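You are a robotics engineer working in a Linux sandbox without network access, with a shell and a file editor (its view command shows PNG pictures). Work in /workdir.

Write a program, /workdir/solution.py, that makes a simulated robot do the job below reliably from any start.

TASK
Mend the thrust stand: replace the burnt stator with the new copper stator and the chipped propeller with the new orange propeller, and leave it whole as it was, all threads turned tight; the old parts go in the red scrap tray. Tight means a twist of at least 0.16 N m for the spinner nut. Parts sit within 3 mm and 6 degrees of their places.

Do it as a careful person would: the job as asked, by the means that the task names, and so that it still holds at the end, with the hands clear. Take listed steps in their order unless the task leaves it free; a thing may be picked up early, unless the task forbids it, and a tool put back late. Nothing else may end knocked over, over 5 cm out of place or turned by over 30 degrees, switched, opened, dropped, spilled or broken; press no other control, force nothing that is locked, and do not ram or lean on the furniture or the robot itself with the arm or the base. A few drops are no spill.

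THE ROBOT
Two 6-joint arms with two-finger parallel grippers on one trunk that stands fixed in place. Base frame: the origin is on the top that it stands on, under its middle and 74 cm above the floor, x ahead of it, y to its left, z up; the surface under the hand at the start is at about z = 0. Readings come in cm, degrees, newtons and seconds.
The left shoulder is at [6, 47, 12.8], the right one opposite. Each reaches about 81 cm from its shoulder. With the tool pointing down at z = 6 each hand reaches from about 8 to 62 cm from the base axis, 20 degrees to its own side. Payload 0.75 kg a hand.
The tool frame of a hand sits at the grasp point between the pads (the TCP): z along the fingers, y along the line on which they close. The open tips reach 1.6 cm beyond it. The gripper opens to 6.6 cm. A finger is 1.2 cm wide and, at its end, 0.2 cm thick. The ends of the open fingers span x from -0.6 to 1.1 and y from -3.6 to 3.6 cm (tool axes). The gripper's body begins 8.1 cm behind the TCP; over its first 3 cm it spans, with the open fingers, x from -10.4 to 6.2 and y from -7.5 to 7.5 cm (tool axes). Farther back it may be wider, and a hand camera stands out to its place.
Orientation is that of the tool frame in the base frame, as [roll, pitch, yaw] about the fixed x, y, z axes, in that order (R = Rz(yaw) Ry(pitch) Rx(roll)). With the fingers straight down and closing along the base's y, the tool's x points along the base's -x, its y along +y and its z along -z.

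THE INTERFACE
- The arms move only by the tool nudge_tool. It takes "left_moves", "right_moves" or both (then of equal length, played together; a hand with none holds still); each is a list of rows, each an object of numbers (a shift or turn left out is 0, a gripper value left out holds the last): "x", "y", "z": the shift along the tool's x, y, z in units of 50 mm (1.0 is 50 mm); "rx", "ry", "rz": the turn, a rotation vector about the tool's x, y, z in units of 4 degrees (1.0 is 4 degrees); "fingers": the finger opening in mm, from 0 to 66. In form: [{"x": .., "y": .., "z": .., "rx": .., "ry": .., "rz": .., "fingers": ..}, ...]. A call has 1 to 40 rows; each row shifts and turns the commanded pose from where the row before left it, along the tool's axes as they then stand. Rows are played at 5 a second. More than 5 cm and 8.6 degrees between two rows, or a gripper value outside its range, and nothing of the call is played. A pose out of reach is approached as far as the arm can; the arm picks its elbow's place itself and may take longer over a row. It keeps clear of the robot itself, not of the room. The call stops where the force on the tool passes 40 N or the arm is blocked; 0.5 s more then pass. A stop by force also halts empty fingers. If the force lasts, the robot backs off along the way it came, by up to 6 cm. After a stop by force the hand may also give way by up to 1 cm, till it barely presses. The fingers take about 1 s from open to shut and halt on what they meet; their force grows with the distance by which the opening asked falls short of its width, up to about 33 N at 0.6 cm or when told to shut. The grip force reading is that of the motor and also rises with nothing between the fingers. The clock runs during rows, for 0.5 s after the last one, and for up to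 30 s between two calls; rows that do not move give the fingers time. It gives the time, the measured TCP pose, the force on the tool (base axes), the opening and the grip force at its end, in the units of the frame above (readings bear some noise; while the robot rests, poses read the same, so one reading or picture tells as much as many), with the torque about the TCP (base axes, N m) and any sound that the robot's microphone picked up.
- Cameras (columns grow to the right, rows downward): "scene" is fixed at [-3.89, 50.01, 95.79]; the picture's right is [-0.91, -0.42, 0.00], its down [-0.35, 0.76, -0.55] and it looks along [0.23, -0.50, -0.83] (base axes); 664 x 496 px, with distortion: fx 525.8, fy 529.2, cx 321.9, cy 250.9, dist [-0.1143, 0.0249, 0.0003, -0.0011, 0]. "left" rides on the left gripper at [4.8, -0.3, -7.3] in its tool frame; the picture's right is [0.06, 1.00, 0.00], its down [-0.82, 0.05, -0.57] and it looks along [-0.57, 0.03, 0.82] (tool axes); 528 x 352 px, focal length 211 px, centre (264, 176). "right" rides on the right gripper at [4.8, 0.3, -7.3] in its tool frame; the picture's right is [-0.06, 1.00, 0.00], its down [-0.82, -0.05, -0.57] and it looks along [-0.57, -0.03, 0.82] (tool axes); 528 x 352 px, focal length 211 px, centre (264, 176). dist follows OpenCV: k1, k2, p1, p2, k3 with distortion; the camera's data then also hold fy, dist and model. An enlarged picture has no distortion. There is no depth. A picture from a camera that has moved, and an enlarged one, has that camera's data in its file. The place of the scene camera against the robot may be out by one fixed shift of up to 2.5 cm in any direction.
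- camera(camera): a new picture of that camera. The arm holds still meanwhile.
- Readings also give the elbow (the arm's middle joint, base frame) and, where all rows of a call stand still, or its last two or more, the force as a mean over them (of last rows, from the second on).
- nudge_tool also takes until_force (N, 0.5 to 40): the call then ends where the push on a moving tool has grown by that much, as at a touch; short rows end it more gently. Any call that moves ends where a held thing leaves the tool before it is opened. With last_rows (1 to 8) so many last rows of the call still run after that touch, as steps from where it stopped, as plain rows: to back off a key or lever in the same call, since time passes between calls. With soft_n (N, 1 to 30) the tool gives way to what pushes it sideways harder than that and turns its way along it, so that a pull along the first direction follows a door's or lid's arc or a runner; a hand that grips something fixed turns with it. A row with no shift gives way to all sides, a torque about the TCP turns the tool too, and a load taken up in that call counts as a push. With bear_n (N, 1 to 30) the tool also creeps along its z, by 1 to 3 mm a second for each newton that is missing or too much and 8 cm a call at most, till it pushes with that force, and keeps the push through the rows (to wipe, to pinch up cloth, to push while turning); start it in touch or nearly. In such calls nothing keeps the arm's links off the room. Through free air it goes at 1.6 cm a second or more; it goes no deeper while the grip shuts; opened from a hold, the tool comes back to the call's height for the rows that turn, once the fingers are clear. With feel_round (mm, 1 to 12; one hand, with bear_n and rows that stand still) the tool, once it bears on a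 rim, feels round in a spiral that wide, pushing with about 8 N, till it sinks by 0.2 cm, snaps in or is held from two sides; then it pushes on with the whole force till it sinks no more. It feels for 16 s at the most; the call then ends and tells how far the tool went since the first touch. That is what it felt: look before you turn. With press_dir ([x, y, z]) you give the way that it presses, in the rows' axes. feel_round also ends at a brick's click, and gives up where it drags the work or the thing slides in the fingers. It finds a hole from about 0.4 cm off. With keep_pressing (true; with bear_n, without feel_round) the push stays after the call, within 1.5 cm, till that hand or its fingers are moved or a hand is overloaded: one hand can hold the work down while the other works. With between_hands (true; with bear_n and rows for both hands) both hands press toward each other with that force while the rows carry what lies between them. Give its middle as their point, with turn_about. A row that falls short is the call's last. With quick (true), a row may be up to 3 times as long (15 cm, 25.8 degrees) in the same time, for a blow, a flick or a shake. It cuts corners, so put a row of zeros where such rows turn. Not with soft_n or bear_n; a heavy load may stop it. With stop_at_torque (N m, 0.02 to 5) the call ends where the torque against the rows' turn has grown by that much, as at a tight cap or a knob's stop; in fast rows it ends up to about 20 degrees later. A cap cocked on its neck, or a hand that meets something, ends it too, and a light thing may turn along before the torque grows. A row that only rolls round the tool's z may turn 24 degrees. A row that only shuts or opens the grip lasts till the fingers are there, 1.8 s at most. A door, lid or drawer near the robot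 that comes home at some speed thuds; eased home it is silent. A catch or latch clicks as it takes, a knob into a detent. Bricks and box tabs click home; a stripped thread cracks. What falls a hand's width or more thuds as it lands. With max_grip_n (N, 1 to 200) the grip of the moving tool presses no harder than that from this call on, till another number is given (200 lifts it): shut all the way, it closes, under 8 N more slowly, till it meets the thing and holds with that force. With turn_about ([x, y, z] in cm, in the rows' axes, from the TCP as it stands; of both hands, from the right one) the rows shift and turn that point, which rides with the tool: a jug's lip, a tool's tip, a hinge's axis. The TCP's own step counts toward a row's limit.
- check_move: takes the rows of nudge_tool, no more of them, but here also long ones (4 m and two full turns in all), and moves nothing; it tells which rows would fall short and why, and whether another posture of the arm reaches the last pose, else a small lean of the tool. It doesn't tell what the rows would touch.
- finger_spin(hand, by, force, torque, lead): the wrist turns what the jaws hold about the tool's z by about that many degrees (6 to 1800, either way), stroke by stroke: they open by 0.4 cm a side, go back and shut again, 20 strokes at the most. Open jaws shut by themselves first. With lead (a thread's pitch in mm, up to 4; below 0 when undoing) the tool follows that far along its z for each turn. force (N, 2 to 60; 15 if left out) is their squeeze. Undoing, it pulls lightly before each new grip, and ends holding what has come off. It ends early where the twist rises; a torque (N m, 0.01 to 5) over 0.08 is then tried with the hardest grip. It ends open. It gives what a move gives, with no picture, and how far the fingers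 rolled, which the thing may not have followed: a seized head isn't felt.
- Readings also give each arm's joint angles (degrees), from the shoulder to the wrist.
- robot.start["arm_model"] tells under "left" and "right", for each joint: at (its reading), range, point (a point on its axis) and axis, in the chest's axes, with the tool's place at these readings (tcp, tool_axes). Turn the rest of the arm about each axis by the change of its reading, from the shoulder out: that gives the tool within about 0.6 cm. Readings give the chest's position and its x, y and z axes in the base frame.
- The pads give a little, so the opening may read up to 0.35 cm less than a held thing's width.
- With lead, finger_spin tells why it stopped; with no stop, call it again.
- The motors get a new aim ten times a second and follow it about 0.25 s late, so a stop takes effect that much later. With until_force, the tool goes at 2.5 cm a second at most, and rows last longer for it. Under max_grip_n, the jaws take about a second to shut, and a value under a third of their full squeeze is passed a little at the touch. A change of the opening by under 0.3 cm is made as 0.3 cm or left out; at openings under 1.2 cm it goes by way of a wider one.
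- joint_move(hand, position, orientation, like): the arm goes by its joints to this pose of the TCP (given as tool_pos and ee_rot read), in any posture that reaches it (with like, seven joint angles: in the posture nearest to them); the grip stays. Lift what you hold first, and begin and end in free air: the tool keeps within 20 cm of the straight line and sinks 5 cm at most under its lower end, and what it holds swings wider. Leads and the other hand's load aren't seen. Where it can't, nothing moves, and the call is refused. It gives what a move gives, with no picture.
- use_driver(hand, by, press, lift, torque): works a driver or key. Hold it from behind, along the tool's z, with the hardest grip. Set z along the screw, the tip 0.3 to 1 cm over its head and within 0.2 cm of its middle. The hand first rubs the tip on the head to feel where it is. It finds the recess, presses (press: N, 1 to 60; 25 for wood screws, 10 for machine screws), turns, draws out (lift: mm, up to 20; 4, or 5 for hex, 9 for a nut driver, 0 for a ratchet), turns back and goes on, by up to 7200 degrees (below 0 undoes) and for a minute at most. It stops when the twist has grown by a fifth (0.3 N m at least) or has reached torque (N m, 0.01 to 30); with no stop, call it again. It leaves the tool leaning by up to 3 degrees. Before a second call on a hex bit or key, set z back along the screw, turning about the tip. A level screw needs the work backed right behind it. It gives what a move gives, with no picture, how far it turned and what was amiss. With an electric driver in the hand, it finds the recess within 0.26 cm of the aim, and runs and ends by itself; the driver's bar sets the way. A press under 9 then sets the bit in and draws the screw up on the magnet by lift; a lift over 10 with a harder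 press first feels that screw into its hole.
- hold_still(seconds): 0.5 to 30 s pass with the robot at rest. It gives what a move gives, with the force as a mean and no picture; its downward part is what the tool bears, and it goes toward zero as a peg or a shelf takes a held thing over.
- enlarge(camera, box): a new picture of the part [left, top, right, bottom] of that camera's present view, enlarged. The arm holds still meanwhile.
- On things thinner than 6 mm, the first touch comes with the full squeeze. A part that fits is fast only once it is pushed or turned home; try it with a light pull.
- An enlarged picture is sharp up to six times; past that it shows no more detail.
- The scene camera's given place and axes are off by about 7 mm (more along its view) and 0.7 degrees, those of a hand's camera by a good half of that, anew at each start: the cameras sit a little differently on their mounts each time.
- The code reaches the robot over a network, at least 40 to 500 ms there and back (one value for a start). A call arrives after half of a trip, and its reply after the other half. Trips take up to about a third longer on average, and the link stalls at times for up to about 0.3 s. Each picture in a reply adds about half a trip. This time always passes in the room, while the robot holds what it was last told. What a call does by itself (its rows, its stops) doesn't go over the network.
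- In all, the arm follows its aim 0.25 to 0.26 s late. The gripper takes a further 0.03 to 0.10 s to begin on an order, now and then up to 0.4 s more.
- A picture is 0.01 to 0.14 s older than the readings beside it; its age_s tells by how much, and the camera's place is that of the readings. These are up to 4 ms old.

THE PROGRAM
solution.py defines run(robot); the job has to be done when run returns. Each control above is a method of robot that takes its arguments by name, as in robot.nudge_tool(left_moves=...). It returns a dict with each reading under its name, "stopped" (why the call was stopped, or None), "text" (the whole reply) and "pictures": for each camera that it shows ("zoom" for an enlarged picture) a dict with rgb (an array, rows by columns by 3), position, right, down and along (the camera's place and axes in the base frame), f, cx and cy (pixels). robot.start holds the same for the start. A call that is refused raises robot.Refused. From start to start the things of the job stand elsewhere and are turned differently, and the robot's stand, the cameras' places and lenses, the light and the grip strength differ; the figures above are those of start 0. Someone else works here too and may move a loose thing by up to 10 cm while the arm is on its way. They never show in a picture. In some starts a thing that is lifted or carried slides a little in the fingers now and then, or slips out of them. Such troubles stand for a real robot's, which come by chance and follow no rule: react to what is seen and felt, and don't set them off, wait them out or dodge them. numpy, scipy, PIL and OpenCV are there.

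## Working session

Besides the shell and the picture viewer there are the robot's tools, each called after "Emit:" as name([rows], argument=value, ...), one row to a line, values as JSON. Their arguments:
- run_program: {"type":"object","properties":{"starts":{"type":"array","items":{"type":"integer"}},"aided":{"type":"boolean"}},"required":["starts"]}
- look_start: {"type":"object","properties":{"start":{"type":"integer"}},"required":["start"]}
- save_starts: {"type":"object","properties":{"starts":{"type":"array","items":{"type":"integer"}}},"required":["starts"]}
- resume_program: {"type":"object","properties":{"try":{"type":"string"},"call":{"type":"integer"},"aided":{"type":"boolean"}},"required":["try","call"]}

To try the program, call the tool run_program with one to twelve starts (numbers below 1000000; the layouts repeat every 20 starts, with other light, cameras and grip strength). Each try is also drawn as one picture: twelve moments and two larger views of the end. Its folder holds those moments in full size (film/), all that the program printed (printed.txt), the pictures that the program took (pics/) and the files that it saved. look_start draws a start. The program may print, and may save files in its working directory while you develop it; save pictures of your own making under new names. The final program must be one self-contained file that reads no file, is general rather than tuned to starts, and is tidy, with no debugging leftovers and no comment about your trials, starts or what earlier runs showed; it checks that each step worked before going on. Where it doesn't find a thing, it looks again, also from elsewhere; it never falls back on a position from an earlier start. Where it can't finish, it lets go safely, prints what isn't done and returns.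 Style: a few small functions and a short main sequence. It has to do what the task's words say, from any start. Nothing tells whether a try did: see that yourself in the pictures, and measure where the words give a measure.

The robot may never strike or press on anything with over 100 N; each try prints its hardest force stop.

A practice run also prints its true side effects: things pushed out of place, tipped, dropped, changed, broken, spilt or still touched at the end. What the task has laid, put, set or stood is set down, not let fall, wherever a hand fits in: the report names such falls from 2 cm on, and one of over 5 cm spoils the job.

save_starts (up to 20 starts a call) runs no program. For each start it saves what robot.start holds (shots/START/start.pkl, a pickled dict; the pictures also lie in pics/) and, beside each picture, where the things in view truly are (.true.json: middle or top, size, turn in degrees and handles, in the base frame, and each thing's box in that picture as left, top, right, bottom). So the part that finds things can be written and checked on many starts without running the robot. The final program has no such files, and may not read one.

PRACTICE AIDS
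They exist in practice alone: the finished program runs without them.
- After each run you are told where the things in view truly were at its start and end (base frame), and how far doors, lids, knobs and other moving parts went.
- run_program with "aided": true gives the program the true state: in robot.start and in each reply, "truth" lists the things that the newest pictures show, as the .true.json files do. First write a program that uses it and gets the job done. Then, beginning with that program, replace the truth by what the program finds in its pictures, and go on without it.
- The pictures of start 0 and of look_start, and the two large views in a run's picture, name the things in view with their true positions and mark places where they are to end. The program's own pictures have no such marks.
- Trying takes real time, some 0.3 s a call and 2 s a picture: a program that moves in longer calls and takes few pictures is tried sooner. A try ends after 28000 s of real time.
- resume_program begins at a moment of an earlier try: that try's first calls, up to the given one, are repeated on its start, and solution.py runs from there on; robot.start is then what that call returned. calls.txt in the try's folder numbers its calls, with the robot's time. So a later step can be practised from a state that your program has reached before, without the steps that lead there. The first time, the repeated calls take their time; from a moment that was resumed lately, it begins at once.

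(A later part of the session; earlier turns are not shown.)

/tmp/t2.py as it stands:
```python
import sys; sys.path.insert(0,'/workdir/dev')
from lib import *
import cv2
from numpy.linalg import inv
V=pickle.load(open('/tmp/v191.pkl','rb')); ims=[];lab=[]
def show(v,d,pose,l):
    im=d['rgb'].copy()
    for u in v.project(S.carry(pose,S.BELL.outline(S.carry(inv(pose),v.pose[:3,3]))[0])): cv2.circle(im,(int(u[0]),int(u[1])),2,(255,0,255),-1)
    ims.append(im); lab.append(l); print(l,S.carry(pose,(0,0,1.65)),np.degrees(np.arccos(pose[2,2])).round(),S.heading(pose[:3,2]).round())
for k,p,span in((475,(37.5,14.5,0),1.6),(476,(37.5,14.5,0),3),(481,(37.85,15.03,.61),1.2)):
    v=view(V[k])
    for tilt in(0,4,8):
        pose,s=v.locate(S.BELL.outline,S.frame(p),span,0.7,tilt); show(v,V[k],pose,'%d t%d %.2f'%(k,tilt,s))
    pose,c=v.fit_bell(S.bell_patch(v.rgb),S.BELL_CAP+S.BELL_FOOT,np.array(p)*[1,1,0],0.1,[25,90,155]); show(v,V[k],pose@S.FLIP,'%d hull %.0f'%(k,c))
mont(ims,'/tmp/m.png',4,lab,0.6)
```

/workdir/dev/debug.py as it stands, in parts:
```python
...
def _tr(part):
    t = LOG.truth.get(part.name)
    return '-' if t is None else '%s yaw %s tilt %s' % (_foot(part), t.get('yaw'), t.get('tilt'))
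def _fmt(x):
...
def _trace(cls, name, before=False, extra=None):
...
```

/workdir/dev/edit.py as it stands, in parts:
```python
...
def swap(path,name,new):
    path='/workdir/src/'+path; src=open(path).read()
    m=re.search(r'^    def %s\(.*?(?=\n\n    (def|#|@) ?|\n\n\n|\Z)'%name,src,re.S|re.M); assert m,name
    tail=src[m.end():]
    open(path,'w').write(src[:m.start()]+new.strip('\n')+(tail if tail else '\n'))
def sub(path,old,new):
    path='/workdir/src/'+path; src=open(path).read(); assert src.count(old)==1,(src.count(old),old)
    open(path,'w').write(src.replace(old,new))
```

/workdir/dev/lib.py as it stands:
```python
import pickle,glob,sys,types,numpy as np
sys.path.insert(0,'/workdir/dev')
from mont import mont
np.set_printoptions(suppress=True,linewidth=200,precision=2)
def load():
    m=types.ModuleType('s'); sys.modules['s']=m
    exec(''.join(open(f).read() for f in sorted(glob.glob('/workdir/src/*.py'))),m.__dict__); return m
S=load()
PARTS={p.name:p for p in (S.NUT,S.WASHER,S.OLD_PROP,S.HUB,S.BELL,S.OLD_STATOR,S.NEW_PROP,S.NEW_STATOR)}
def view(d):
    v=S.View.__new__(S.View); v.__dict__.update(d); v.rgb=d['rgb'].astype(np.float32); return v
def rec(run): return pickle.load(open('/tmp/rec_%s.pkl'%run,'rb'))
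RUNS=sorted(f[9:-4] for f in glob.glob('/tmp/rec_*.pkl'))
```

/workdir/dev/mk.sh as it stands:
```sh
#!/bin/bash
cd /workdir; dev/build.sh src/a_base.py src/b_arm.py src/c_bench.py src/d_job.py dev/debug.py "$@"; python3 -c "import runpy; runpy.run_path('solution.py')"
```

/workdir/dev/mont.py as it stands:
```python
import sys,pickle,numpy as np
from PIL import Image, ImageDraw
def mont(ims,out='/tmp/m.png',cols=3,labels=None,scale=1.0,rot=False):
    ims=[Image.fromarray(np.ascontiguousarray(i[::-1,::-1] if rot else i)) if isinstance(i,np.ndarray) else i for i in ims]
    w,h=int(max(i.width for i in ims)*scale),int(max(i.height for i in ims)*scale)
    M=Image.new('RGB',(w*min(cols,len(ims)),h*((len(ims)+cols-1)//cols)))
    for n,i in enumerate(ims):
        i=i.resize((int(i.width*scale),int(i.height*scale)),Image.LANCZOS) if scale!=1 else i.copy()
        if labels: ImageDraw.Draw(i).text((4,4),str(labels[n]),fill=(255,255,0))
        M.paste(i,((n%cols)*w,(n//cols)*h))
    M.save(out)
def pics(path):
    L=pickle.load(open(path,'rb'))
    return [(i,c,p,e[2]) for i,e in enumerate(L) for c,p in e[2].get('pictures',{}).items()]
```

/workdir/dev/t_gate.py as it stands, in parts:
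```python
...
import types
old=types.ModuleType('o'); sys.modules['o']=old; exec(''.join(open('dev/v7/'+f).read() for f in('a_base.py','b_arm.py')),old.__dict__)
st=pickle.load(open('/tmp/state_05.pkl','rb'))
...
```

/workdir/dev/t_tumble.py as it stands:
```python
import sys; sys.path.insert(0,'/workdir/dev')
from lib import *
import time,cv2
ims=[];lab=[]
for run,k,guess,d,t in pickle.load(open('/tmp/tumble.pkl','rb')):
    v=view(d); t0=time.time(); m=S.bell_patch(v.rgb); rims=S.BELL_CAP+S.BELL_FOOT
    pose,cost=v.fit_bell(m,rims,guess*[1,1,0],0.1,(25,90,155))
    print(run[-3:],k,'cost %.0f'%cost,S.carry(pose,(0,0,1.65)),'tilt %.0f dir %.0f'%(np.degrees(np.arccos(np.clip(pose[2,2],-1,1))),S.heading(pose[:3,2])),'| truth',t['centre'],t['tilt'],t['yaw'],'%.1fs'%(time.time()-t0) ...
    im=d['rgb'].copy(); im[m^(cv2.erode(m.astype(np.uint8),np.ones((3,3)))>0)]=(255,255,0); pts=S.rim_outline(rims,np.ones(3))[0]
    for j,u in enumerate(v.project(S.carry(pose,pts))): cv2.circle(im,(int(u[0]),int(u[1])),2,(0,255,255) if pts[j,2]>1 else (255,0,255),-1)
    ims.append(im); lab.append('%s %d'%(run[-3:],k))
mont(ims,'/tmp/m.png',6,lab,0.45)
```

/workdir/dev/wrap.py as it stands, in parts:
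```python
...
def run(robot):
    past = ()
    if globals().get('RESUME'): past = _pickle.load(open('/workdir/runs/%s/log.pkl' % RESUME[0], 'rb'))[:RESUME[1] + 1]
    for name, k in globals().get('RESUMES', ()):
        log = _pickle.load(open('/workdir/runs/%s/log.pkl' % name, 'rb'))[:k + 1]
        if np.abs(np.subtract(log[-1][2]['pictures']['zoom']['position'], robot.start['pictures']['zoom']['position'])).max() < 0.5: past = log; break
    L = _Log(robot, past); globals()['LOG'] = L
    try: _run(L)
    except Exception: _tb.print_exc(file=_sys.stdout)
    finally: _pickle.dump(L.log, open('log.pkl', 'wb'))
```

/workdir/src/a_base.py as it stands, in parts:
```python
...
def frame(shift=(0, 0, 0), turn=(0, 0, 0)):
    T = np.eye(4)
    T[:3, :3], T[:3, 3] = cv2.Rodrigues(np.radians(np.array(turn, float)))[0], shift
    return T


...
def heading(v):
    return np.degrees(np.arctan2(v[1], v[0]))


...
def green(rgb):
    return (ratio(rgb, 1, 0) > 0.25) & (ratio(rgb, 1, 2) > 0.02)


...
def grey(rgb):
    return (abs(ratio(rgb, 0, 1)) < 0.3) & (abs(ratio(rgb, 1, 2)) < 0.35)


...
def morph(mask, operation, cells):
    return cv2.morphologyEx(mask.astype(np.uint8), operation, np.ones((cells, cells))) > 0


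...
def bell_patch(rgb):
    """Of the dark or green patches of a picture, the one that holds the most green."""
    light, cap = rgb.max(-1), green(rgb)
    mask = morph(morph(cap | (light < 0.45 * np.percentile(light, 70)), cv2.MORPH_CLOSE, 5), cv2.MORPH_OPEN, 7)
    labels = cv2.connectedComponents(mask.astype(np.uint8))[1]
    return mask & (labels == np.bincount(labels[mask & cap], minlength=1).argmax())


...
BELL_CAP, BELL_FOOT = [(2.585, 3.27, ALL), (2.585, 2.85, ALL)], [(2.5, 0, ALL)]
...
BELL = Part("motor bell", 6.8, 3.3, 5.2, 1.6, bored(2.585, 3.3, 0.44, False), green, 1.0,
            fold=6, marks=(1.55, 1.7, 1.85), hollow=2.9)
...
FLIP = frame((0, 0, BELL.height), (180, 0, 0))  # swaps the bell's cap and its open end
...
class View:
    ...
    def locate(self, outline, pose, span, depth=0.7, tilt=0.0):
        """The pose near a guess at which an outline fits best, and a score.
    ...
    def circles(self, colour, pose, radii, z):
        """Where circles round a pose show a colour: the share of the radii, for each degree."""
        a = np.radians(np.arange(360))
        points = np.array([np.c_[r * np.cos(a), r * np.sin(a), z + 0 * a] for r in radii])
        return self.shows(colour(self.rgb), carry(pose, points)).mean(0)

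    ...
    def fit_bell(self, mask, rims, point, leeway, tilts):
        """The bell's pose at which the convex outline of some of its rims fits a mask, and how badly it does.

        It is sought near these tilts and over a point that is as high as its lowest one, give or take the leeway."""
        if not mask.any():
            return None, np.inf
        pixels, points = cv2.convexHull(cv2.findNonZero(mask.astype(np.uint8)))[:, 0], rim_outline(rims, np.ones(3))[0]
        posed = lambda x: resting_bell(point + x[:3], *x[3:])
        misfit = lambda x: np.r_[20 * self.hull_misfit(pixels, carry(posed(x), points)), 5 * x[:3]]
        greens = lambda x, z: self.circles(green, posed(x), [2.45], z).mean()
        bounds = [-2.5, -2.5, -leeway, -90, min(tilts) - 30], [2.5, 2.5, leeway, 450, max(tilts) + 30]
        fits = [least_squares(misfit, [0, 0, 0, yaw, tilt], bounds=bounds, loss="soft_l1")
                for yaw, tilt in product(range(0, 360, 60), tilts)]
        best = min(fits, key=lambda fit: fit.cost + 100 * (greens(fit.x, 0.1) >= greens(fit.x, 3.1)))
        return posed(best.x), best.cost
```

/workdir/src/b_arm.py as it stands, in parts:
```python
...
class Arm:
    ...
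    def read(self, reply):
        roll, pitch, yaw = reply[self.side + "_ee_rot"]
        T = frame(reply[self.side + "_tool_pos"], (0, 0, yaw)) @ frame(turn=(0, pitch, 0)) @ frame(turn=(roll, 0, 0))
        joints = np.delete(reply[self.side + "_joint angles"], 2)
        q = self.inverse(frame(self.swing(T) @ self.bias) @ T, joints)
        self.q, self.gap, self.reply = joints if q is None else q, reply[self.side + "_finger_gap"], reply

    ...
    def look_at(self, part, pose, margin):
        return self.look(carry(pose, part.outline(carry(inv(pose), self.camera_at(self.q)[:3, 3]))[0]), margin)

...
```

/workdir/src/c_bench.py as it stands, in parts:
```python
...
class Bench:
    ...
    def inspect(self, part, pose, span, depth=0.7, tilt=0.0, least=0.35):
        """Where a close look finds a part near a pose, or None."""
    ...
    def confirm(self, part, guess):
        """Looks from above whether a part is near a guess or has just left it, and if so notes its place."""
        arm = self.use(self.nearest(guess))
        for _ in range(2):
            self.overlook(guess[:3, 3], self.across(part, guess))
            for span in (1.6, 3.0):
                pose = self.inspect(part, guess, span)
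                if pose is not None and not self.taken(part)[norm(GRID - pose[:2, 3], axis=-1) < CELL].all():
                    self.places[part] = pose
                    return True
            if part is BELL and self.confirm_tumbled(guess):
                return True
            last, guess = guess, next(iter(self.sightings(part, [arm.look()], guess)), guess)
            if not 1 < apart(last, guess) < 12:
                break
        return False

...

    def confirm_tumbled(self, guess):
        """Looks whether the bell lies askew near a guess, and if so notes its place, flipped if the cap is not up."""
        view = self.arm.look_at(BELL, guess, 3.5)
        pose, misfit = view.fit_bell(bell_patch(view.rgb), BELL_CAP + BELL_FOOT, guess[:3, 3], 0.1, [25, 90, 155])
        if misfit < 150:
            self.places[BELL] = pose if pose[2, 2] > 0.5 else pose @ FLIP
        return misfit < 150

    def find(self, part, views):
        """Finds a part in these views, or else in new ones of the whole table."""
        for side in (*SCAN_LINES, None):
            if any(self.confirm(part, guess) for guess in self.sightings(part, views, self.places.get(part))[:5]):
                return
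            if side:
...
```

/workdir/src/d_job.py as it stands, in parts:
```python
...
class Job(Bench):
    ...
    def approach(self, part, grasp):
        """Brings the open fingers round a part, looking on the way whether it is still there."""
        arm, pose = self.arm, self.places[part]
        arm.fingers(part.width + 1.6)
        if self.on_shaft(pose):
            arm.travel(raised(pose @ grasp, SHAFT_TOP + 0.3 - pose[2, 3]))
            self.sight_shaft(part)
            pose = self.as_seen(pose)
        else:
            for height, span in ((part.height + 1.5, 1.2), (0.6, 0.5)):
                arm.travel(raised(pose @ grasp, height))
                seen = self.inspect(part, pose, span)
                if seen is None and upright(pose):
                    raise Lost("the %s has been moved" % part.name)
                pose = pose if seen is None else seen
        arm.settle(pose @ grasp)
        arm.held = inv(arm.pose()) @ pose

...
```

View /tmp/m.png

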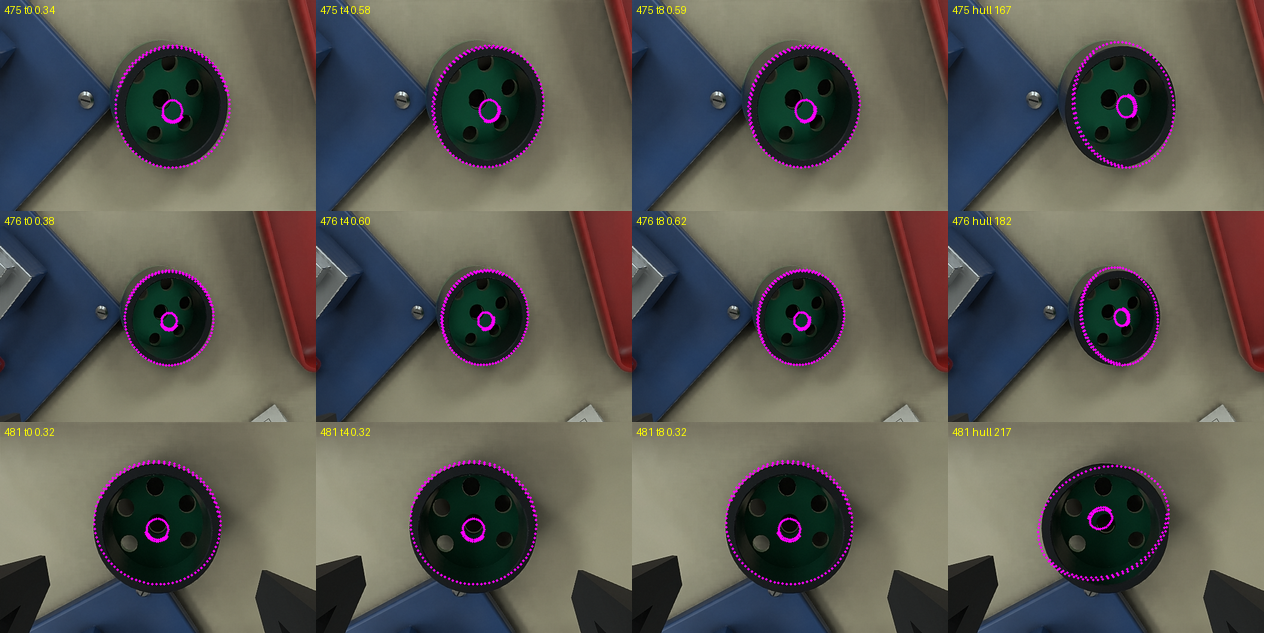

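```bash
cd /workdir; python3 - <<'E'
import sys; sys.path.insert(0,'/workdir/dev')
from edit import *
sub('a_base.py','''    light, cap = rgb.max(-1), green(rgb)
    mask = morph(morph(cap | (light < 0.45 * np.percentile(light, 70)), cv2.MORPH_CLOSE, 5), cv2.MORPH_OPEN, 7)
''','''    cap, can = green(rgb), grey(rgb) & (rgb.max(-1) < 0.45 * np.percentile(rgb.max(-1), 70))
    mask = morph(morph(cap | can, cv2.MORPH_CLOSE, 5), cv2.MORPH_OPEN, 7)
''')
sub('c_bench.py','''                pose = self.inspect(part, guess, span)
''','''                pose = self.inspect(part, guess, span, tilt=4.0 * (part is BELL))
''')
sub('d_job.py','''                seen = self.inspect(part, pose, span)
''','''                seen = self.inspect(part, pose, span, least=0.38 - 0.03 * sum(self.tried.values()))
''')
E
python3 /tmp/t2.py | grep hull; python3 dev/t_tumble.py
```

```text
475 hull 167 [37.66 14.49  2.94] 35.0 80.0
476 hull 182 [37.65 14.44  2.98] 37.0 80.0
481 hull 217 [37.67 14.48  3.18] 56.0 75.0
191 278 cost 27 [ 5.89 24.56  2.62] tilt 94 dir 113 | truth [6.5, 24.5, 2.6] 90 -157.0 1.5s
191 279 cost 35 [ 5.91 24.55  2.62] tilt 95 dir 113 | truth [6.5, 24.5, 2.6] 90 -157.0 0.9s
191 312 cost 41 [ 5.91 24.55  2.61] tilt 94 dir 113 | truth [6.5, 24.5, 2.6] 90 -157.0 1.2s
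191 344 cost 34 [ 5.88 24.56  2.62] tilt 94 dir 113 | truth [6.5, 24.5, 2.6] 90 -157.0 1.1s
194 280 cost 13 [  6.81 -14.     1.92] tilt 8 dir 161 | truth [7.4, -14.0, 1.7] 0 -90.0 1.1s
194 405 cost 46 [ 17.17 -20.45   2.68] tilt 155 dir 178 | truth [17.8, -20.5, 2.6] 155 -103.0 0.8s
194 406 cost 55 [ 17.23 -20.5    2.79] tilt 151 dir 167 | truth [17.8, -20.5, 2.6] 155 -103.0 0.8s
194 439 cost 42 [ 17.11 -20.49   2.72] tilt 154 dir 171 | truth [17.8, -20.5, 2.6] 155 -103.0 0.8s
198 283 cost 47 [  5.42 -19.55   2.02] tilt 11 dir 165 | truth [6.0, -19.6, 1.7] 0 -75.0 1.2s
198 405 cost 42 [ 17.66 -20.6    2.61] tilt 94 dir -97 | truth [18.3, -21.1, 2.5] 90 -7.0 1.7s
198 440 cost 40 [ 17.64 -20.64   2.54] tilt 91 dir -96 | truth [18.3, -21.1, 2.5] 90 -7.0 1.5s
198 475 cost 47 [ 17.59 -20.66   2.5 ] tilt 90 dir -95 | truth [18.3, -21.1, 2.5] 90 -7.0 1.7s
199 272 cost 9 [ 45.67 -18.12   1.65] tilt 2 dir -142 | truth [45.0, -17.4, 1.7] 0 -89.0 1.5s
199 452 cost 56 [55.75 51.52  2.6 ] tilt 94 dir 174 | truth [54.6, 52.3, 2.6] 90 85.0 1.4s
199 456 cost 54 [55.75 51.5   2.61] tilt 94 dir 174 | truth [54.6, 52.3, 2.6] 90 85.0 1.4s
199 490 cost 57 [55.79 51.48  2.61] tilt 94 dir 174 | truth [54.6, 52.3, 2.6] 90 85.0 1.4s
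183 310 cost 35 [5.58 8.49 2.25] tilt 168 dir -133 | truth [5.2, 8.5, 1.7] 180 -140.0 1.5s
183 351 cost 15 [-4.08 11.71  2.12] tilt 166 dir -124 | truth [-4.3, 11.8, 1.7] 180 -149.0 1.4s
172 324 cost 4 [13.49  6.99  2.03] tilt 173 dir -68 | truth [14.7, 7.4, 1.7] 180 106.0 1.5s
185 318 cost 22 [16.35 -3.16  2.16] tilt 169 dir 6 | truth [17.3, -3.1, 1.8] 180 -83.0 1.6s
193 269 cost 5 [14.69 11.65  1.69] tilt 3 dir 125 | truth [14.0, 11.6, 1.7] 0 -112.0 1.4s
193 393 cost 26 [13.9  -6.18  2.09] tilt 172 dir -5 | truth [13.1, -6.2, 1.7] 180 42.0 1.2s
```

View /tmp/m.png

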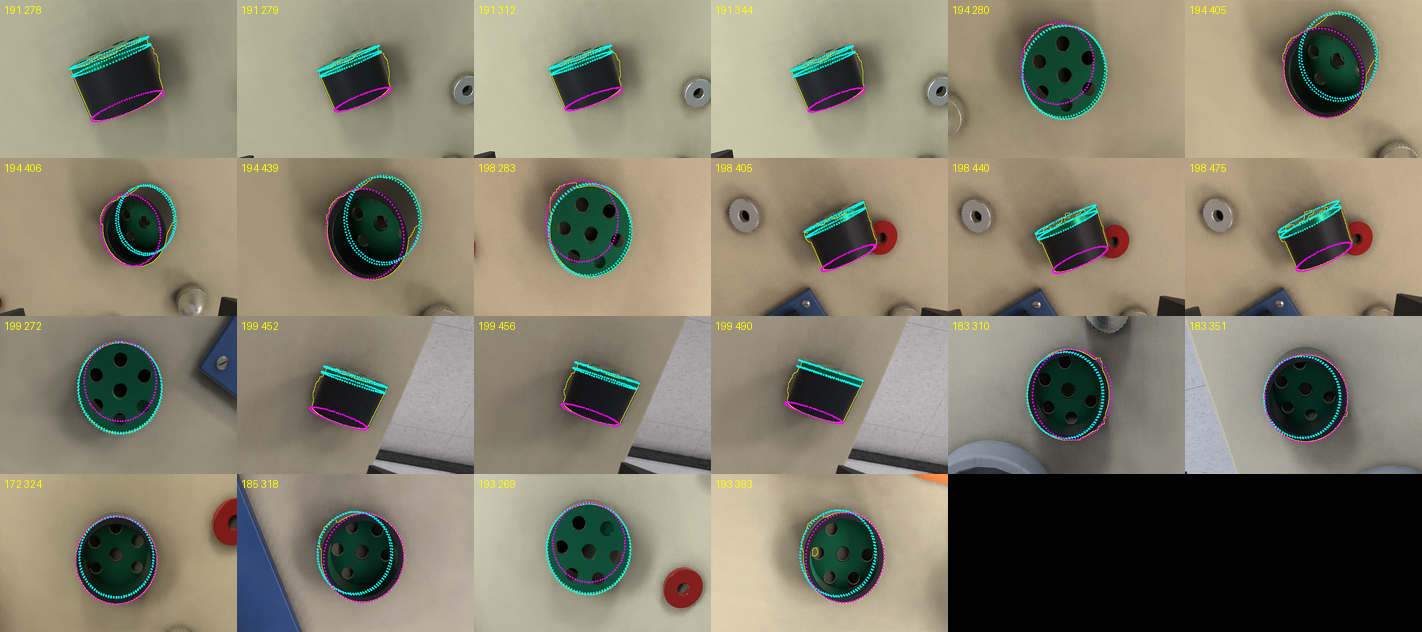

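```bash
cd /workdir; cat > /tmp/t3.py <<'E'
import sys; sys.path.insert(0,'/workdir/dev')
from lib import *
import cv2
V=pickle.load(open('/tmp/v191.pkl','rb')); ims=[];lab=[]
for k in (475,476,481):
    v=view(V[k]); m=S.bell_patch(v.rgb); im=V[k]['rgb'].copy(); im[m]=im[m]//2+np.uint8([120,120,0]); ims.append(im); lab.append(str(k)); print(np.percentile(v.rgb.max(-1),70), v.rgb[170,165:200:3].astype(int).tolist())
mont(ims,'/tmp/m.png',3,lab,0.8)
E
python3 /tmp/t3.py
```

```text
123.0 [[36, 56, 87], [35, 55, 86], [33, 53, 83], [32, 52, 81], [31, 50, 77], [29, 47, 73], [24, 48, 64], [28, 40, 58], [30, 42, 59], [30, 41, 58], [35, 44, 57], [27, 30, 33]]
120.0 [[42, 44, 42], [23, 25, 23], [23, 25, 23], [55, 57, 54], [18, 31, 24], [20, 35, 47], [31, 48, 73], [31, 50, 77], [31, 49, 77], [28, 47, 74], [26, 44, 70], [25, 41, 65]]
131.0 [[26, 30, 31], [26, 30, 31], [11, 12, 14], [9, 14, 11], [7, 14, 9], [3, 11, 7], [4, 12, 7], [4, 13, 8], [1, 14, 7], [2, 15, 9], [1, 16, 8], [2, 18, 10]]
```

View /tmp/m.png

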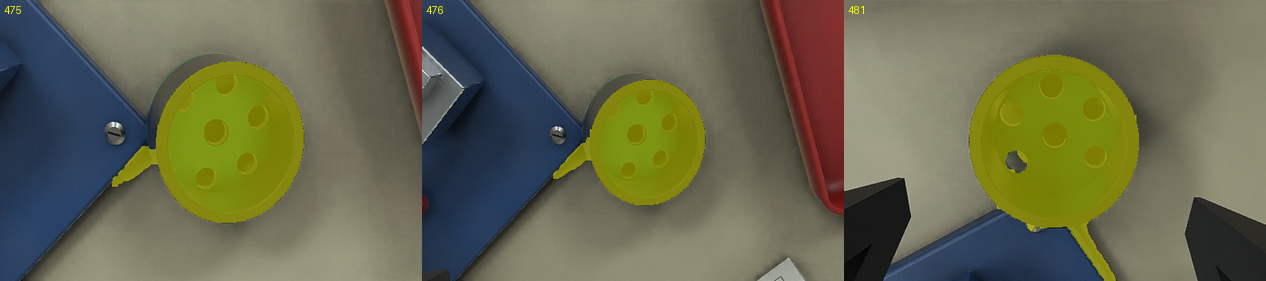

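```bash
cd /workdir; sed -i 's/cv2.MORPH_CLOSE, 5), cv2.MORPH_OPEN, 7)/cv2.MORPH_CLOSE, 5), cv2.MORPH_OPEN, 15)/' src/a_base.py; python3 /tmp/t2.py | grep hull; python3 dev/t_tumble.py | cut -c1-110; cat > /tmp/res.py <<'E'
RESUMES=[('030_start191',474),('028_start194',404),('028_start198',405),('028_start199',452)]
_trace(Bench, 'confirm_tumbled', extra=lambda s, r, g: '%s truth %s' % (_fmt(s.places[BELL] @ frame((0, 0, 1.65))), _tr(BELL)))
E
sed -i "s/('030_start191',474)/('030_start191',475)/; s/('028_start194',404)/('028_start194',405)/" /tmp/res.py; dev/mk.sh dev/drop4.py /tmp/res.py
```

```text
475 hull 91 [37.76 14.57  2.54] 27.0 83.0
476 hull 49 [37.83 14.62  2.36] 21.0 91.0
481 hull 28 [37.53 14.56  2.81] 39.0 62.0
191 278 cost 47 [ 5.92 24.52  2.64] tilt 95 dir 113 | truth [6.5, 24.5, 2.6] 90 -157.0 2.4s
191 279 cost 58 [ 5.96 24.52  2.67] tilt 97 dir 114 | truth [6.5, 24.5, 2.6] 90 -157.0 1.9s
191 312 cost 52 [ 5.92 24.55  2.62] tilt 94 dir 114 | truth [6.5, 24.5, 2.6] 90 -157.0 2.5s
191 344 cost 48 [ 5.9  24.55  2.63] tilt 95 dir 114 | truth [6.5, 24.5, 2.6] 90 -157.0 1.2s
194 280 cost 15 [  6.81 -14.     1.92] tilt 9 dir 164 | truth [7.4, -14.0, 1.7] 0 -90.0 1.2s
194 405 cost 43 [ 17.19 -20.48   2.74] tilt 153 dir 171 | truth [17.8, -20.5, 2.6] 155 -103.0 1.2s
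194 406 cost 56 [ 17.27 -20.53   2.95] tilt 65 dir -104 | truth [17.8, -20.5, 2.6] 155 -103.0 1.2s
194 439 cost 41 [ 17.1  -20.48   2.71] tilt 154 dir 171 | truth [17.8, -20.5, 2.6] 155 -103.0 1.3s
198 283 cost 48 [  5.42 -19.55   2.02] tilt 11 dir 165 | truth [6.0, -19.6, 1.7] 0 -75.0 1.6s
198 405 cost 69 [ 17.67 -20.58   2.61] tilt 94 dir -97 | truth [18.3, -21.1, 2.5] 90 -7.0 2.7s
198 440 cost 59 [ 17.65 -20.57   2.61] tilt 94 dir -97 | truth [18.3, -21.1, 2.5] 90 -7.0 1.4s
198 475 cost 65 [ 17.64 -20.57   2.63] tilt 95 dir -97 | truth [18.3, -21.1, 2.5] 90 -7.0 1.6s
199 272 cost 10 [ 45.69 -18.14   1.65] tilt 2 dir -169 | truth [45.0, -17.4, 1.7] 0 -89.0 1.0s
199 452 cost 85 [55.77 51.49  2.62] tilt 95 dir 174 | truth [54.6, 52.3, 2.6] 90 85.0 1.8s
199 456 cost 84 [55.8  51.46  2.67] tilt 96 dir 174 | truth [54.6, 52.3, 2.6] 90 85.0 3.3s
199 490 cost 77 [55.83 51.45  2.64] tilt 95 dir 174 | truth [54.6, 52.3, 2.6] 90 85.0 1.4s
183 310 cost 30 [5.57 8.49 2.22] tilt 169 dir -135 | truth [5.2, 8.5, 1.7] 180 -140.0 1.2s
183 351 cost 14 [-4.09 11.71  2.14] tilt 166 dir -124 | truth [-4.3, 11.8, 1.7] 180 -149.0 1.1s
172 324 cost 5 [13.5   6.98  2.03] tilt 173 dir -67 | truth [14.7, 7.4, 1.7] 180 106.0 1.1s
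185 318 cost 24 [16.35 -3.16  2.15] tilt 169 dir 7 | truth [17.3, -3.1, 1.8] 180 -83.0 1.5s
193 269 cost 5 [14.68 11.64  1.69] tilt 3 dir 125 | truth [14.0, 11.6, 1.7] 0 -112.0 1.6s
193 393 cost 27 [13.9  -6.18  2.09] tilt 172 dir -5 | truth [13.1, -6.2, 1.7] 180 42.0 1.5s
```

```bash
cd /workdir; cat > /tmp/t4.py <<'E'
import sys; sys.path.insert(0,'/workdir/dev')
from lib import *
for run,k,guess,d,t in pickle.load(open('/tmp/tumble.pkl','rb')):
    v=view(d); out=[]
    for span in (1.6,3):
      for tilt in (4,10):
        pose,s=v.locate(S.BELL.outline,S.frame(guess*[1,1,0]),span,0.7,tilt); c=v.circles(S.green,pose,[1.0],3.25).mean()
        out.append('%.2f c%.1f t%2.0f %4.0f'%(s,c,np.degrees(np.arccos(pose[2,2])),S.heading(pose[:3,2])))
    print(run[-3:],k,' | '.join(out),'truth',t['tilt'],t['yaw'])
E
python3 /tmp/t4.py
```

```text
191 278 0.17 c0.0 t 2   84 | 0.17 c0.0 t 2   78 | 0.13 c0.0 t 1   33 | 0.13 c0.0 t 1   47 truth 90 -157.0
191 279 0.18 c0.0 t 4   78 | 0.18 c0.0 t 6   86 | 0.15 c0.0 t 2  102 | 0.15 c0.0 t 2   79 truth 90 -157.0
191 312 0.17 c0.0 t 2   39 | 0.17 c0.0 t 2   49 | 0.17 c0.0 t 1   14 | 0.17 c0.0 t 8   63 truth 90 -157.0
191 344 0.18 c0.0 t 0 -170 | 0.18 c0.0 t 2 -151 | 0.17 c0.0 t 2  -18 | 0.17 c0.0 t 2  -24 truth 90 -157.0
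194 280 0.72 c1.0 t 2 -127 | 0.72 c1.0 t 2 -126 | 0.71 c1.0 t 3 -131 | 0.71 c1.0 t 1 -138 truth 0 -90.0
194 405 0.29 c0.8 t 4  -39 | 0.30 c0.8 t15  -39 | 0.28 c0.8 t 1  -51 | 0.29 c0.8 t 6 -138 truth 155 -103.0
194 406 0.35 c0.8 t 9 -103 | 0.35 c0.8 t10 -101 | 0.35 c0.8 t 8 -108 | 0.35 c0.8 t11  -88 truth 155 -103.0
194 439 0.31 c0.8 t 6  164 | 0.32 c0.7 t 7  158 | 0.42 c0.9 t10 -111 | 0.43 c0.9 t11 -109 truth 155 -103.0
198 283 0.70 c1.0 t 2  157 | 0.70 c1.0 t 2  169 | 0.70 c1.0 t 2  174 | 0.70 c1.0 t 2  164 truth 0 -75.0
198 405 0.17 c0.2 t 5   -5 | 0.18 c0.2 t10   -1 | 0.17 c0.0 t 4   65 | 0.17 c0.0 t 4   69 truth 90 -7.0
198 440 0.19 c0.3 t 3  -28 | 0.19 c0.3 t 3  -28 | 0.19 c0.3 t 3  -29 | 0.19 c0.3 t 4  -25 truth 90 -7.0
198 475 0.15 c0.0 t 3 -144 | 0.16 c0.0 t 3 -146 | 0.17 c0.3 t 4  -62 | 0.19 c0.3 t14  -52 truth 90 -7.0
199 272 0.76 c1.0 t 2  143 | 0.76 c1.0 t 2  152 | 0.77 c1.0 t 2  148 | 0.77 c1.0 t 2  133 truth 0 -89.0
199 452 0.18 c0.2 t 2  -20 | 0.18 c0.2 t 2  -20 | 0.15 c0.2 t 3 -172 | 0.16 c0.2 t 4 -158 truth 90 85.0
199 456 0.18 c0.2 t 1    4 | 0.18 c0.2 t 1   -1 | 0.16 c0.0 t 1  -65 | 0.16 c0.0 t 1  -88 truth 90 85.0
199 490 0.19 c0.2 t 1  -81 | 0.19 c0.2 t 2  -97 | 0.19 c0.2 t 1  -57 | 0.19 c0.2 t 2  -68 truth 90 85.0
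183 310 0.58 c0.9 t 1  124 | 0.58 c0.9 t 0  125 | 0.58 c0.9 t 1   80 | 0.58 c0.9 t 1   95 truth 180 -140.0
183 351 0.58 c0.8 t 0  138 | 0.58 c0.7 t 0  146 | 0.57 c0.7 t 0 -168 | 0.58 c0.7 t 0  129 truth 180 -149.0
172 324 0.54 c1.0 t 1  125 | 0.54 c1.0 t 1  129 | 0.55 c1.0 t 1  167 | 0.55 c1.0 t 2  158 truth 180 106.0
185 318 0.55 c0.9 t 0   48 | 0.55 c0.9 t 0  105 | 0.55 c0.9 t 0   85 | 0.55 c0.9 t 0  111 truth 180 -83.0
193 269 0.74 c1.0 t 1   94 | 0.75 c1.0 t 2   91 | 0.74 c1.0 t 1   86 | 0.74 c1.0 t 2   82 truth 0 -112.0
193 393 0.58 c0.9 t 1  164 | 0.58 c0.9 t 0  141 | 0.57 c0.9 t 1 -120 | 0.57 c0.9 t 1 -131 truth 180 42.0
```

```bash
cd /workdir; python3 - <<'E'
import sys; sys.path.insert(0,'/workdir/dev')
from edit import *
sub('a_base.py','fit.cost + 100 * (greens(fit.x, 0.1) >= greens(fit.x, 3.1)))','fit.cost - 200 * min(0.3, greens(fit.x, 3.1) - greens(fit.x, 0.1)))')
E
python3 dev/t_hang.py | cut -c68-; python3 dev/t_tumble.py | cut -c1-110; python3 /tmp/t2.py | grep hull; dev/mk.sh dev/drop4.py /tmp/res.py
```

```text
| new cost 4 [36.1   2.41 11.92] 17.8 t50.4 | truth [35.5, 2.2, 12.1] 51
| new cost 6 [27.87 -6.8  11.94] 148.6 t50.9 | truth [29.4, -7.7, 12.1] 52
| new cost 8 [30.11 -1.99 11.7 ] 24.5 t50.2 | truth [30.5, -2.8, 12.1] 51
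| new cost 7 [30.11 -1.97 11.7 ] 23.8 t49.6 | truth [30.5, -2.8, 12.1] 51
| new cost 9 [30.13 -1.96 11.67] 24.2 t50.3 | truth [30.5, -2.8, 12.1] 51
| new cost 8 [30.12 -1.96 11.61] 24.2 t49.7 | truth [30.5, -2.8, 12.1] 51
 new cost 5 [32.52  3.07 11.88] 45.7 t49.8 | truth [30.4, 2.4, 12.1] 51
 new cost 10 [30.31 -7.83 11.6 ] 53.4 t51.1 | truth [30.3, -7.5, 12.0] 51
 new cost 14 [30.31 -7.84 11.57] 53.7 t52.0 | truth [30.3, -7.5, 12.0] 51
 new cost 10 [30.31 -7.82 11.63] 53.3 t51.4 | truth [30.3, -7.5, 12.0] 51
 new cost 13 [30.27 -7.86 11.63] 53.8 t52.7 | truth [30.3, -7.5, 12.0] 51
| new cost 6 [28.92 -2.57 11.82] 115.1 t49.5 | truth [29.6, -2.5, 12.0] 51
| new cost 3 [28.32 -7.19 11.94] 169.3 t50.6 | truth [29.4, -7.9, 12.1] 51
| new cost 4 [28.35 -7.01 11.94] 161.8 t50.6 | truth [29.5, -7.7, 12.1] 51
 new cost 22 [30.13 -7.88 11.87] 83.7 t54.4 | truth [30.1, -7.4, 12.1] 51
 | new cost 6 [29.04 -2.23 11.86] 149.8 t50.2 | truth [29.5, -2.7, 12.1] 51
191 278 cost 47 [ 5.92 24.52  2.64] tilt 95 dir 113 | truth [6.5, 24.5, 2.6] 90 -157.0 1.9s
191 279 cost 58 [ 5.96 24.52  2.67] tilt 97 dir 114 | truth [6.5, 24.5, 2.6] 90 -157.0 1.5s
191 312 cost 52 [ 5.92 24.55  2.62] tilt 94 dir 114 | truth [6.5, 24.5, 2.6] 90 -157.0 2.9s
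191 344 cost 48 [ 5.9  24.55  2.63] tilt 95 dir 114 | truth [6.5, 24.5, 2.6] 90 -157.0 1.4s
194 280 cost 15 [  6.81 -14.     1.92] tilt 9 dir 164 | truth [7.4, -14.0, 1.7] 0 -90.0 1.7s
194 405 cost 43 [ 17.19 -20.48   2.74] tilt 153 dir 171 | truth [17.8, -20.5, 2.6] 155 -103.0 1.2s
194 406 cost 57 [ 17.22 -20.49   2.74] tilt 153 dir 167 | truth [17.8, -20.5, 2.6] 155 -103.0 1.4s
194 439 cost 41 [ 17.1  -20.48   2.71] tilt 154 dir 171 | truth [17.8, -20.5, 2.6] 155 -103.0 1.0s
198 283 cost 48 [  5.42 -19.55   2.02] tilt 11 dir 165 | truth [6.0, -19.6, 1.7] 0 -75.0 1.0s
198 405 cost 69 [ 17.67 -20.58   2.61] tilt 94 dir -97 | truth [18.3, -21.1, 2.5] 90 -7.0 1.3s
198 440 cost 59 [ 17.65 -20.57   2.61] tilt 94 dir -97 | truth [18.3, -21.1, 2.5] 90 -7.0 1.2s
198 475 cost 65 [ 17.64 -20.57   2.63] tilt 95 dir -97 | truth [18.3, -21.1, 2.5] 90 -7.0 2.0s
199 272 cost 12 [ 45.66 -18.09   1.66] tilt 3 dir -110 | truth [45.0, -17.4, 1.7] 0 -89.0 2.0s
199 452 cost 85 [55.77 51.49  2.62] tilt 95 dir 174 | truth [54.6, 52.3, 2.6] 90 85.0 1.7s
199 456 cost 84 [55.8  51.46  2.67] tilt 96 dir 174 | truth [54.6, 52.3, 2.6] 90 85.0 2.0s
199 490 cost 77 [55.83 51.45  2.64] tilt 95 dir 174 | truth [54.6, 52.3, 2.6] 90 85.0 1.2s
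183 310 cost 32 [5.72 8.52 2.24] tilt 168 dir -31 | truth [5.2, 8.5, 1.7] 180 -140.0 1.3s
183 351 cost 14 [-4.09 11.71  2.14] tilt 166 dir -124 | truth [-4.3, 11.8, 1.7] 180 -149.0 3.0s
172 324 cost 5 [13.5   6.98  2.03] tilt 173 dir -67 | truth [14.7, 7.4, 1.7] 180 106.0 3.2s
185 318 cost 24 [16.35 -3.16  2.15] tilt 169 dir 7 | truth [17.3, -3.1, 1.8] 180 -83.0 1.6s
193 269 cost 17 [14.67 11.64  1.55] tilt 0 dir -162 | truth [14.0, 11.6, 1.7] 0 -112.0 2.3s
193 393 cost 27 [13.9  -6.18  2.09] tilt 172 dir -5 | truth [13.1, -6.2, 1.7] 180 42.0 1.0s
475 hull 91 [37.76 14.57  2.54] 27.0 83.0
476 hull 49 [37.83 14.62  2.36] 21.0 91.0
481 hull 28 [37.53 14.56  2.81] 39.0 62.0
```

```bash
cd /workdir; python3 - <<'E'
import sys; sys.path.insert(0,'/workdir/dev')
from edit import *
swap('c_bench.py','confirm_tumbled','''
    def confirm_tumbled(self, guess):
        """Looks whether the bell lies near a guess, whichever way up, and if so notes its place.

        An open end that is not turned down is noted as its top."""
        pose, misfit = self.inspect(BELL, guess, 3.0, tilt=4.0, least=0.45), 0
        if pose is None:
            view = self.arm.look_at(BELL, guess, 3.5)
            pose, misfit = view.fit_bell(bell_patch(view.rgb), BELL_CAP + BELL_FOOT, guess[:3, 3], 0.1, [25, 90, 155])
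        if misfit < 150:
            self.places[BELL] = pose if pose[2, 2] > 0.5 else pose @ FLIP
        return misfit < 150
''')
sub('c_bench.py','''                    return True
            if part is BELL and self.confirm_tumbled(guess):
                return True
''','''                    return True
''')
sub('c_bench.py','''            for span in (1.6, 3.0):
                pose = self.inspect(part, guess, span, tilt=4.0 * (part is BELL))
''','''            if part is BELL and self.confirm_tumbled(guess):
                return True
            for span in (1.6, 3.0):
                pose = self.inspect(part, guess, span)
''')
s=open('/workdir/dev/wrap.py').read()
s=s.replace("if np.abs(np.subtract(log[-1][2]['pictures']['zoom']['position'], robot.start['pictures']['zoom']['position'])).max() < 0.5:","if abs(log[-1][2]['time_s'] - robot.start['time_s']) < 1:")
open('/workdir/dev/wrap.py','w').write(s)
E
for x in "194 404" "198 403" "199 450"; do set -- $x; grep -A2 "^$2 " runs/028_start$1/calls.txt; grep "inspect motor bell.* 1.600" runs/028_start$1/out.txt | head -3 | cut -c1-120; done
cat > /tmp/res.py <<'E'
RESUMES=[('028_start194',404),('028_start198',403),('028_start199',450)]
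_trace(Bench, 'confirm_tumbled', extra=lambda s, r, g: '%s truth %s' % (_fmt(s.places[BELL] @ frame((0, 0, 1.65))), _tr(BELL)))
E
dev/mk.sh dev/drop4.py /tmp/res.py
```

```text
404 818.4 s nudge_tool
405 818.8 s enlarge
406 819.9 s enlarge
 280        inspect motor bell <[  6.50 -13.50   0.00] 0.0 t0.0> 1.600 -> <[  6.61 -13.93   0.14] 0.1 t0.0> score 0.71 t
 405        inspect motor bell <[ 19.00 -20.50   0.00] 0.0 t0.0> 1.600 -> None score 0.28 truth [ 17.80 -20.50   0.95] y
 439        inspect motor bell <[ 18.50 -20.50   0.00] 0.0 t0.0> 1.600 -> None score 0.30 truth [ 17.80 -20.50   0.95] y
403 665.5 s nudge_tool
404 665.6 s enlarge
405 666.2 s enlarge
 283        inspect motor bell <[  5.00 -19.00   0.00] 0.0 t0.0> 1.600 -> <[  5.14 -19.37  -0.19] 16.5 t0.0> score 0.70 
 404        inspect motor bell <[ 18.50 -21.00   0.00] 0.0 t0.0> 1.600 -> None score 0.14 truth [ 18.30 -21.10   0.85] y
 439        inspect motor bell <[ 18.00 -21.00   0.00] 0.0 t0.0> 1.600 -> None score 0.14 truth [ 18.30 -21.10   0.85] y
450 759.7 s nudge_tool
451 759.8 s enlarge
452 760.4 s enlarge
 272        inspect motor bell <[ 46.00 -18.00   0.00] 0.0 t0.0> 1.600 -> <[ 45.64 -18.13  -0.13] 0.6 t0.0> score 0.75 t
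 386        inspect motor bell <[ 40.00 -29.00   0.00] 0.0 t0.0> 1.600 -> <[ 39.73 -28.74  -0.18] -0.0 t0.0> score 0.77 
 451        inspect motor bell <[ 55.50  52.00   0.00] 0.0 t0.0> 1.600 -> None score 0.15 truth [ 54.60  52.30   0.95] y
```

Emit:
resume_program(try="028_start194", call=404, aided=true)

```text
start 194: the program ran to its end; ended at 819 s after 0 calls; force stops 0; side effects: none; picture: runs/031_start194/film.png
truly, at the start (base frame, cm): new copper stator middle [25.3, -18.8, 1.2], turned 27.0 degrees; motor bell middle [30.0, -3.0, 8.5], turned -90.0 degrees; knurled drive hub middle [30.0, -3.0, 10.7], turned -90.0 degrees; new orange propeller middle [20.1, -41.0, 0.6], turned 73.0 degrees; red prop washer middle [30.0, -3.0, 12.8], turned -90.0 degrees; spinner nut middle [30.0, -3.0, 14.9], turned -90.0 degrees; burnt stator middle [30.0, -3.0, 7.8], turned -90.0 degrees; chipped propeller middle [30.0, -3.0, 11.9], turned -90.0 degrees; red scrap tray top [38.1, 28.9, 0.4], turned -86.0 degrees; red scrap tray middle [38.1, 28.9, 1.5], turned -86.0 degrees; thrust stand leaflet middle [59.0, -14.7, 13.3], turned -79.0 degrees
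truly, at the end (base frame, cm): new copper stator middle [30.0, -3.0, 7.8], turned 31.0 degrees; motor bell middle [17.8, -20.5, 2.6], turned -103.0 degrees; knurled drive hub middle [15.8, -20.5, 0.6], turned -92.0 degrees; new orange propeller middle [20.1, -41.0, 0.6], turned 73.0 degrees; red prop washer middle [34.6, -21.9, 0.4], turned -60.0 degrees; spinner nut middle [16.3, -11.7, 1.7], turned 14.0 degrees; burnt stator middle [40.1, 29.1, 1.6], turned 4.0 degrees; chipped propeller middle [34.6, 28.6, 1.0], turned -86.0 degrees; red scrap tray top [38.1, 28.9, 0.4], turned -86.0 degrees; red scrap tray middle [38.1, 28.9, 1.5], turned -86.0 degrees; thrust stand leaflet middle [59.0, -14.7, 13.3], turned -79.0 degrees
Trying again: emulated slip at [  7.00 -19.00   4.00]
Traceback (most recent call last):
  File "solution.py", line 1532, in run
    try: _run(L)
         ~~~~^^^
  File "solution.py", line 1417, in run
    getattr(job, steps[0][0])(steps[0][1])
    ~~~~~~~~~~~~~~~~~~~~~~~~~^^^^^^^^^^^^^
  File "solution.py", line 1457, in w
    try: r = fn(self, *a, **k)
             ~~^^^^^^^^^^^^^^^
  File "solution.py", line 1384, in put_aside
    self.bring(part, self.free_spot, self.set_down)
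    ~~~~~~~~~~^^^^^^^^^^^^^^^^^^^^^^^^^^^^^^^^^^^^^
  File "solution.py", line 1500, in _bring2
    return _bring(self, part, spot, put)
  File "solution.py", line 1373, in bring
    if self.pick(part, spot):
       ~~~~~~~~~^^^^^^^^^^^^
  File "solution.py", line 1169, in pick
    self.approach(part, plan[1])
    ~~~~~~~~~~~~~^^^^^^^^^^^^^^^
  File "solution.py", line 1132, in approach
    arm.travel(raised(pose @ grasp, height))
    ~~~~~~~~~~^^^^^^^^^^^^^^^^^^^^^^^^^^^^^^
  File "solution.py", line 639, in travel
    self.go_to(stop)
    ~~~~~~~~~~^^^^^^
  File "solution.py", line 625, in go_to
    if not (self.move(T) or norm((self.pose() - T)[:3, 3]) < 2.5 or self.move(T)):
            ~~~~~~~~~^^^
  File "solution.py", line 589, in move
    return self.follow(self.path_to(T, step), free)
           ~~~~~~~~~~~^^^^^^^^^^^^^^^^^^^^^^^^^^^^^
  File "solution.py", line 583, in follow
    done = self.nudge(rows)
  File "solution.py", line 1495, in _nudge2
    return _nudge(self, rows, **k)
  File "solution.py", line 564, in nudge
    self.read(self.robot.nudge_tool(**{self.side + "_moves": rows[first:first + 40]}, **options))
    ~~~~~~~~~^^^^^^^^^^^^^^^^^^^^^^^^^^^^^^^^^^^^^^^^^^^^^^^^^^^^^^^^^^^^^^^^^^^^^^^^^^^^^^^^^^^^
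  File "solution.py", line 489, in read
    roll, pitch, yaw = reply[self.side + "_ee_rot"]
                       ~~~~~^^^^^^^^^^^^^^^^^^^^^^^
KeyError: 'right_ee_rot'
```

Emit:
resume_program(try="028_start198", call=403, aided=true)

```text
start 198: the program ran to its end; ended at 666 s after 0 calls; force stops 0; side effects: none; picture: runs/032_start198/film.png
truly, at the start (base frame, cm): new copper stator middle [9.8, -28.3, 1.2], turned 59.0 degrees; motor bell middle [30.0, -8.0, 8.5], turned -90.0 degrees; knurled drive hub middle [30.0, -8.0, 10.7], turned -90.0 degrees; new orange propeller middle [38.0, -24.4, 0.6], turned -133.0 degrees; red prop washer middle [30.0, -8.0, 12.8], turned -90.0 degrees; spinner nut middle [30.0, -8.0, 14.9], turned -90.0 degrees; burnt stator middle [30.0, -8.0, 7.8], turned -90.0 degrees; chipped propeller middle [30.0, -8.0, 11.9], turned -90.0 degrees; red scrap tray top [31.2, 28.0, 0.4], turned -79.0 degrees; red scrap tray middle [31.2, 28.0, 1.5], turned -79.0 degrees; thrust stand leaflet middle [64.1, -15.1, 13.3], turned -97.0 degrees
truly, at the end (base frame, cm): new copper stator middle [30.0, -8.0, 7.8], turned 60.0 degrees; motor bell middle [18.3, -21.1, 2.5], turned -7.0 degrees; knurled drive hub middle [24.7, -26.5, 0.6], turned -91.0 degrees; new orange propeller middle [39.3, -25.1, 0.6], turned -119.0 degrees; red prop washer middle [15.4, -18.8, 0.4], turned -91.0 degrees; spinner nut middle [16.7, -10.5, 1.7], turned 22.0 degrees; burnt stator middle [33.4, 28.0, 1.6], turned 10.0 degrees; chipped propeller middle [27.9, 27.0, 1.0], turned -79.0 degrees; red scrap tray top [31.2, 28.0, 0.4], turned -79.0 degrees; red scrap tray middle [31.2, 28.0, 1.5], turned -79.0 degrees
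Trying again: emulated slip at [  6.00 -18.00   4.00]
Traceback (most recent call last):
  File "solution.py", line 1532, in run
    try: _run(L)
         ~~~~^^^
  File "solution.py", line 1417, in run
    getattr(job, steps[0][0])(steps[0][1])
    ~~~~~~~~~~~~~~~~~~~~~~~~~^^^^^^^^^^^^^
  File "solution.py", line 1457, in w
    try: r = fn(self, *a, **k)
             ~~^^^^^^^^^^^^^^^
  File "solution.py", line 1384, in put_aside
    self.bring(part, self.free_spot, self.set_down)
    ~~~~~~~~~~^^^^^^^^^^^^^^^^^^^^^^^^^^^^^^^^^^^^^
  File "solution.py", line 1500, in _bring2
    return _bring(self, part, spot, put)
  File "solution.py", line 1373, in bring
    if self.pick(part, spot):
       ~~~~~~~~~^^^^^^^^^^^^
  File "solution.py", line 1169, in pick
    self.approach(part, plan[1])
    ~~~~~~~~~~~~~^^^^^^^^^^^^^^^
  File "solution.py", line 1132, in approach
    arm.travel(raised(pose @ grasp, height))
    ~~~~~~~~~~^^^^^^^^^^^^^^^^^^^^^^^^^^^^^^
  File "solution.py", line 639, in travel
    self.go_to(stop)
    ~~~~~~~~~~^^^^^^
  File "solution.py", line 625, in go_to
    if not (self.move(T) or norm((self.pose() - T)[:3, 3]) < 2.5 or self.move(T)):
            ~~~~~~~~~^^^
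  File "solution.py", line 589, in move
    return self.follow(self.path_to(T, step), free)
           ~~~~~~~~~~~^^^^^^^^^^^^^^^^^^^^^^^^^^^^^
  File "solution.py", line 583, in follow
    done = self.nudge(rows)
  File "solution.py", line 1495, in _nudge2
    return _nudge(self, rows, **k)
  File "solution.py", line 564, in nudge
    self.read(self.robot.nudge_tool(**{self.side + "_moves": rows[first:first + 40]}, **options))
    ~~~~~~~~~^^^^^^^^^^^^^^^^^^^^^^^^^^^^^^^^^^^^^^^^^^^^^^^^^^^^^^^^^^^^^^^^^^^^^^^^^^^^^^^^^^^^
  File "solution.py", line 489, in read
    roll, pitch, yaw = reply[self.side + "_ee_rot"]
                       ~~~~~^^^^^^^^^^^^^^^^^^^^^^^
KeyError: 'right_ee_rot'
```

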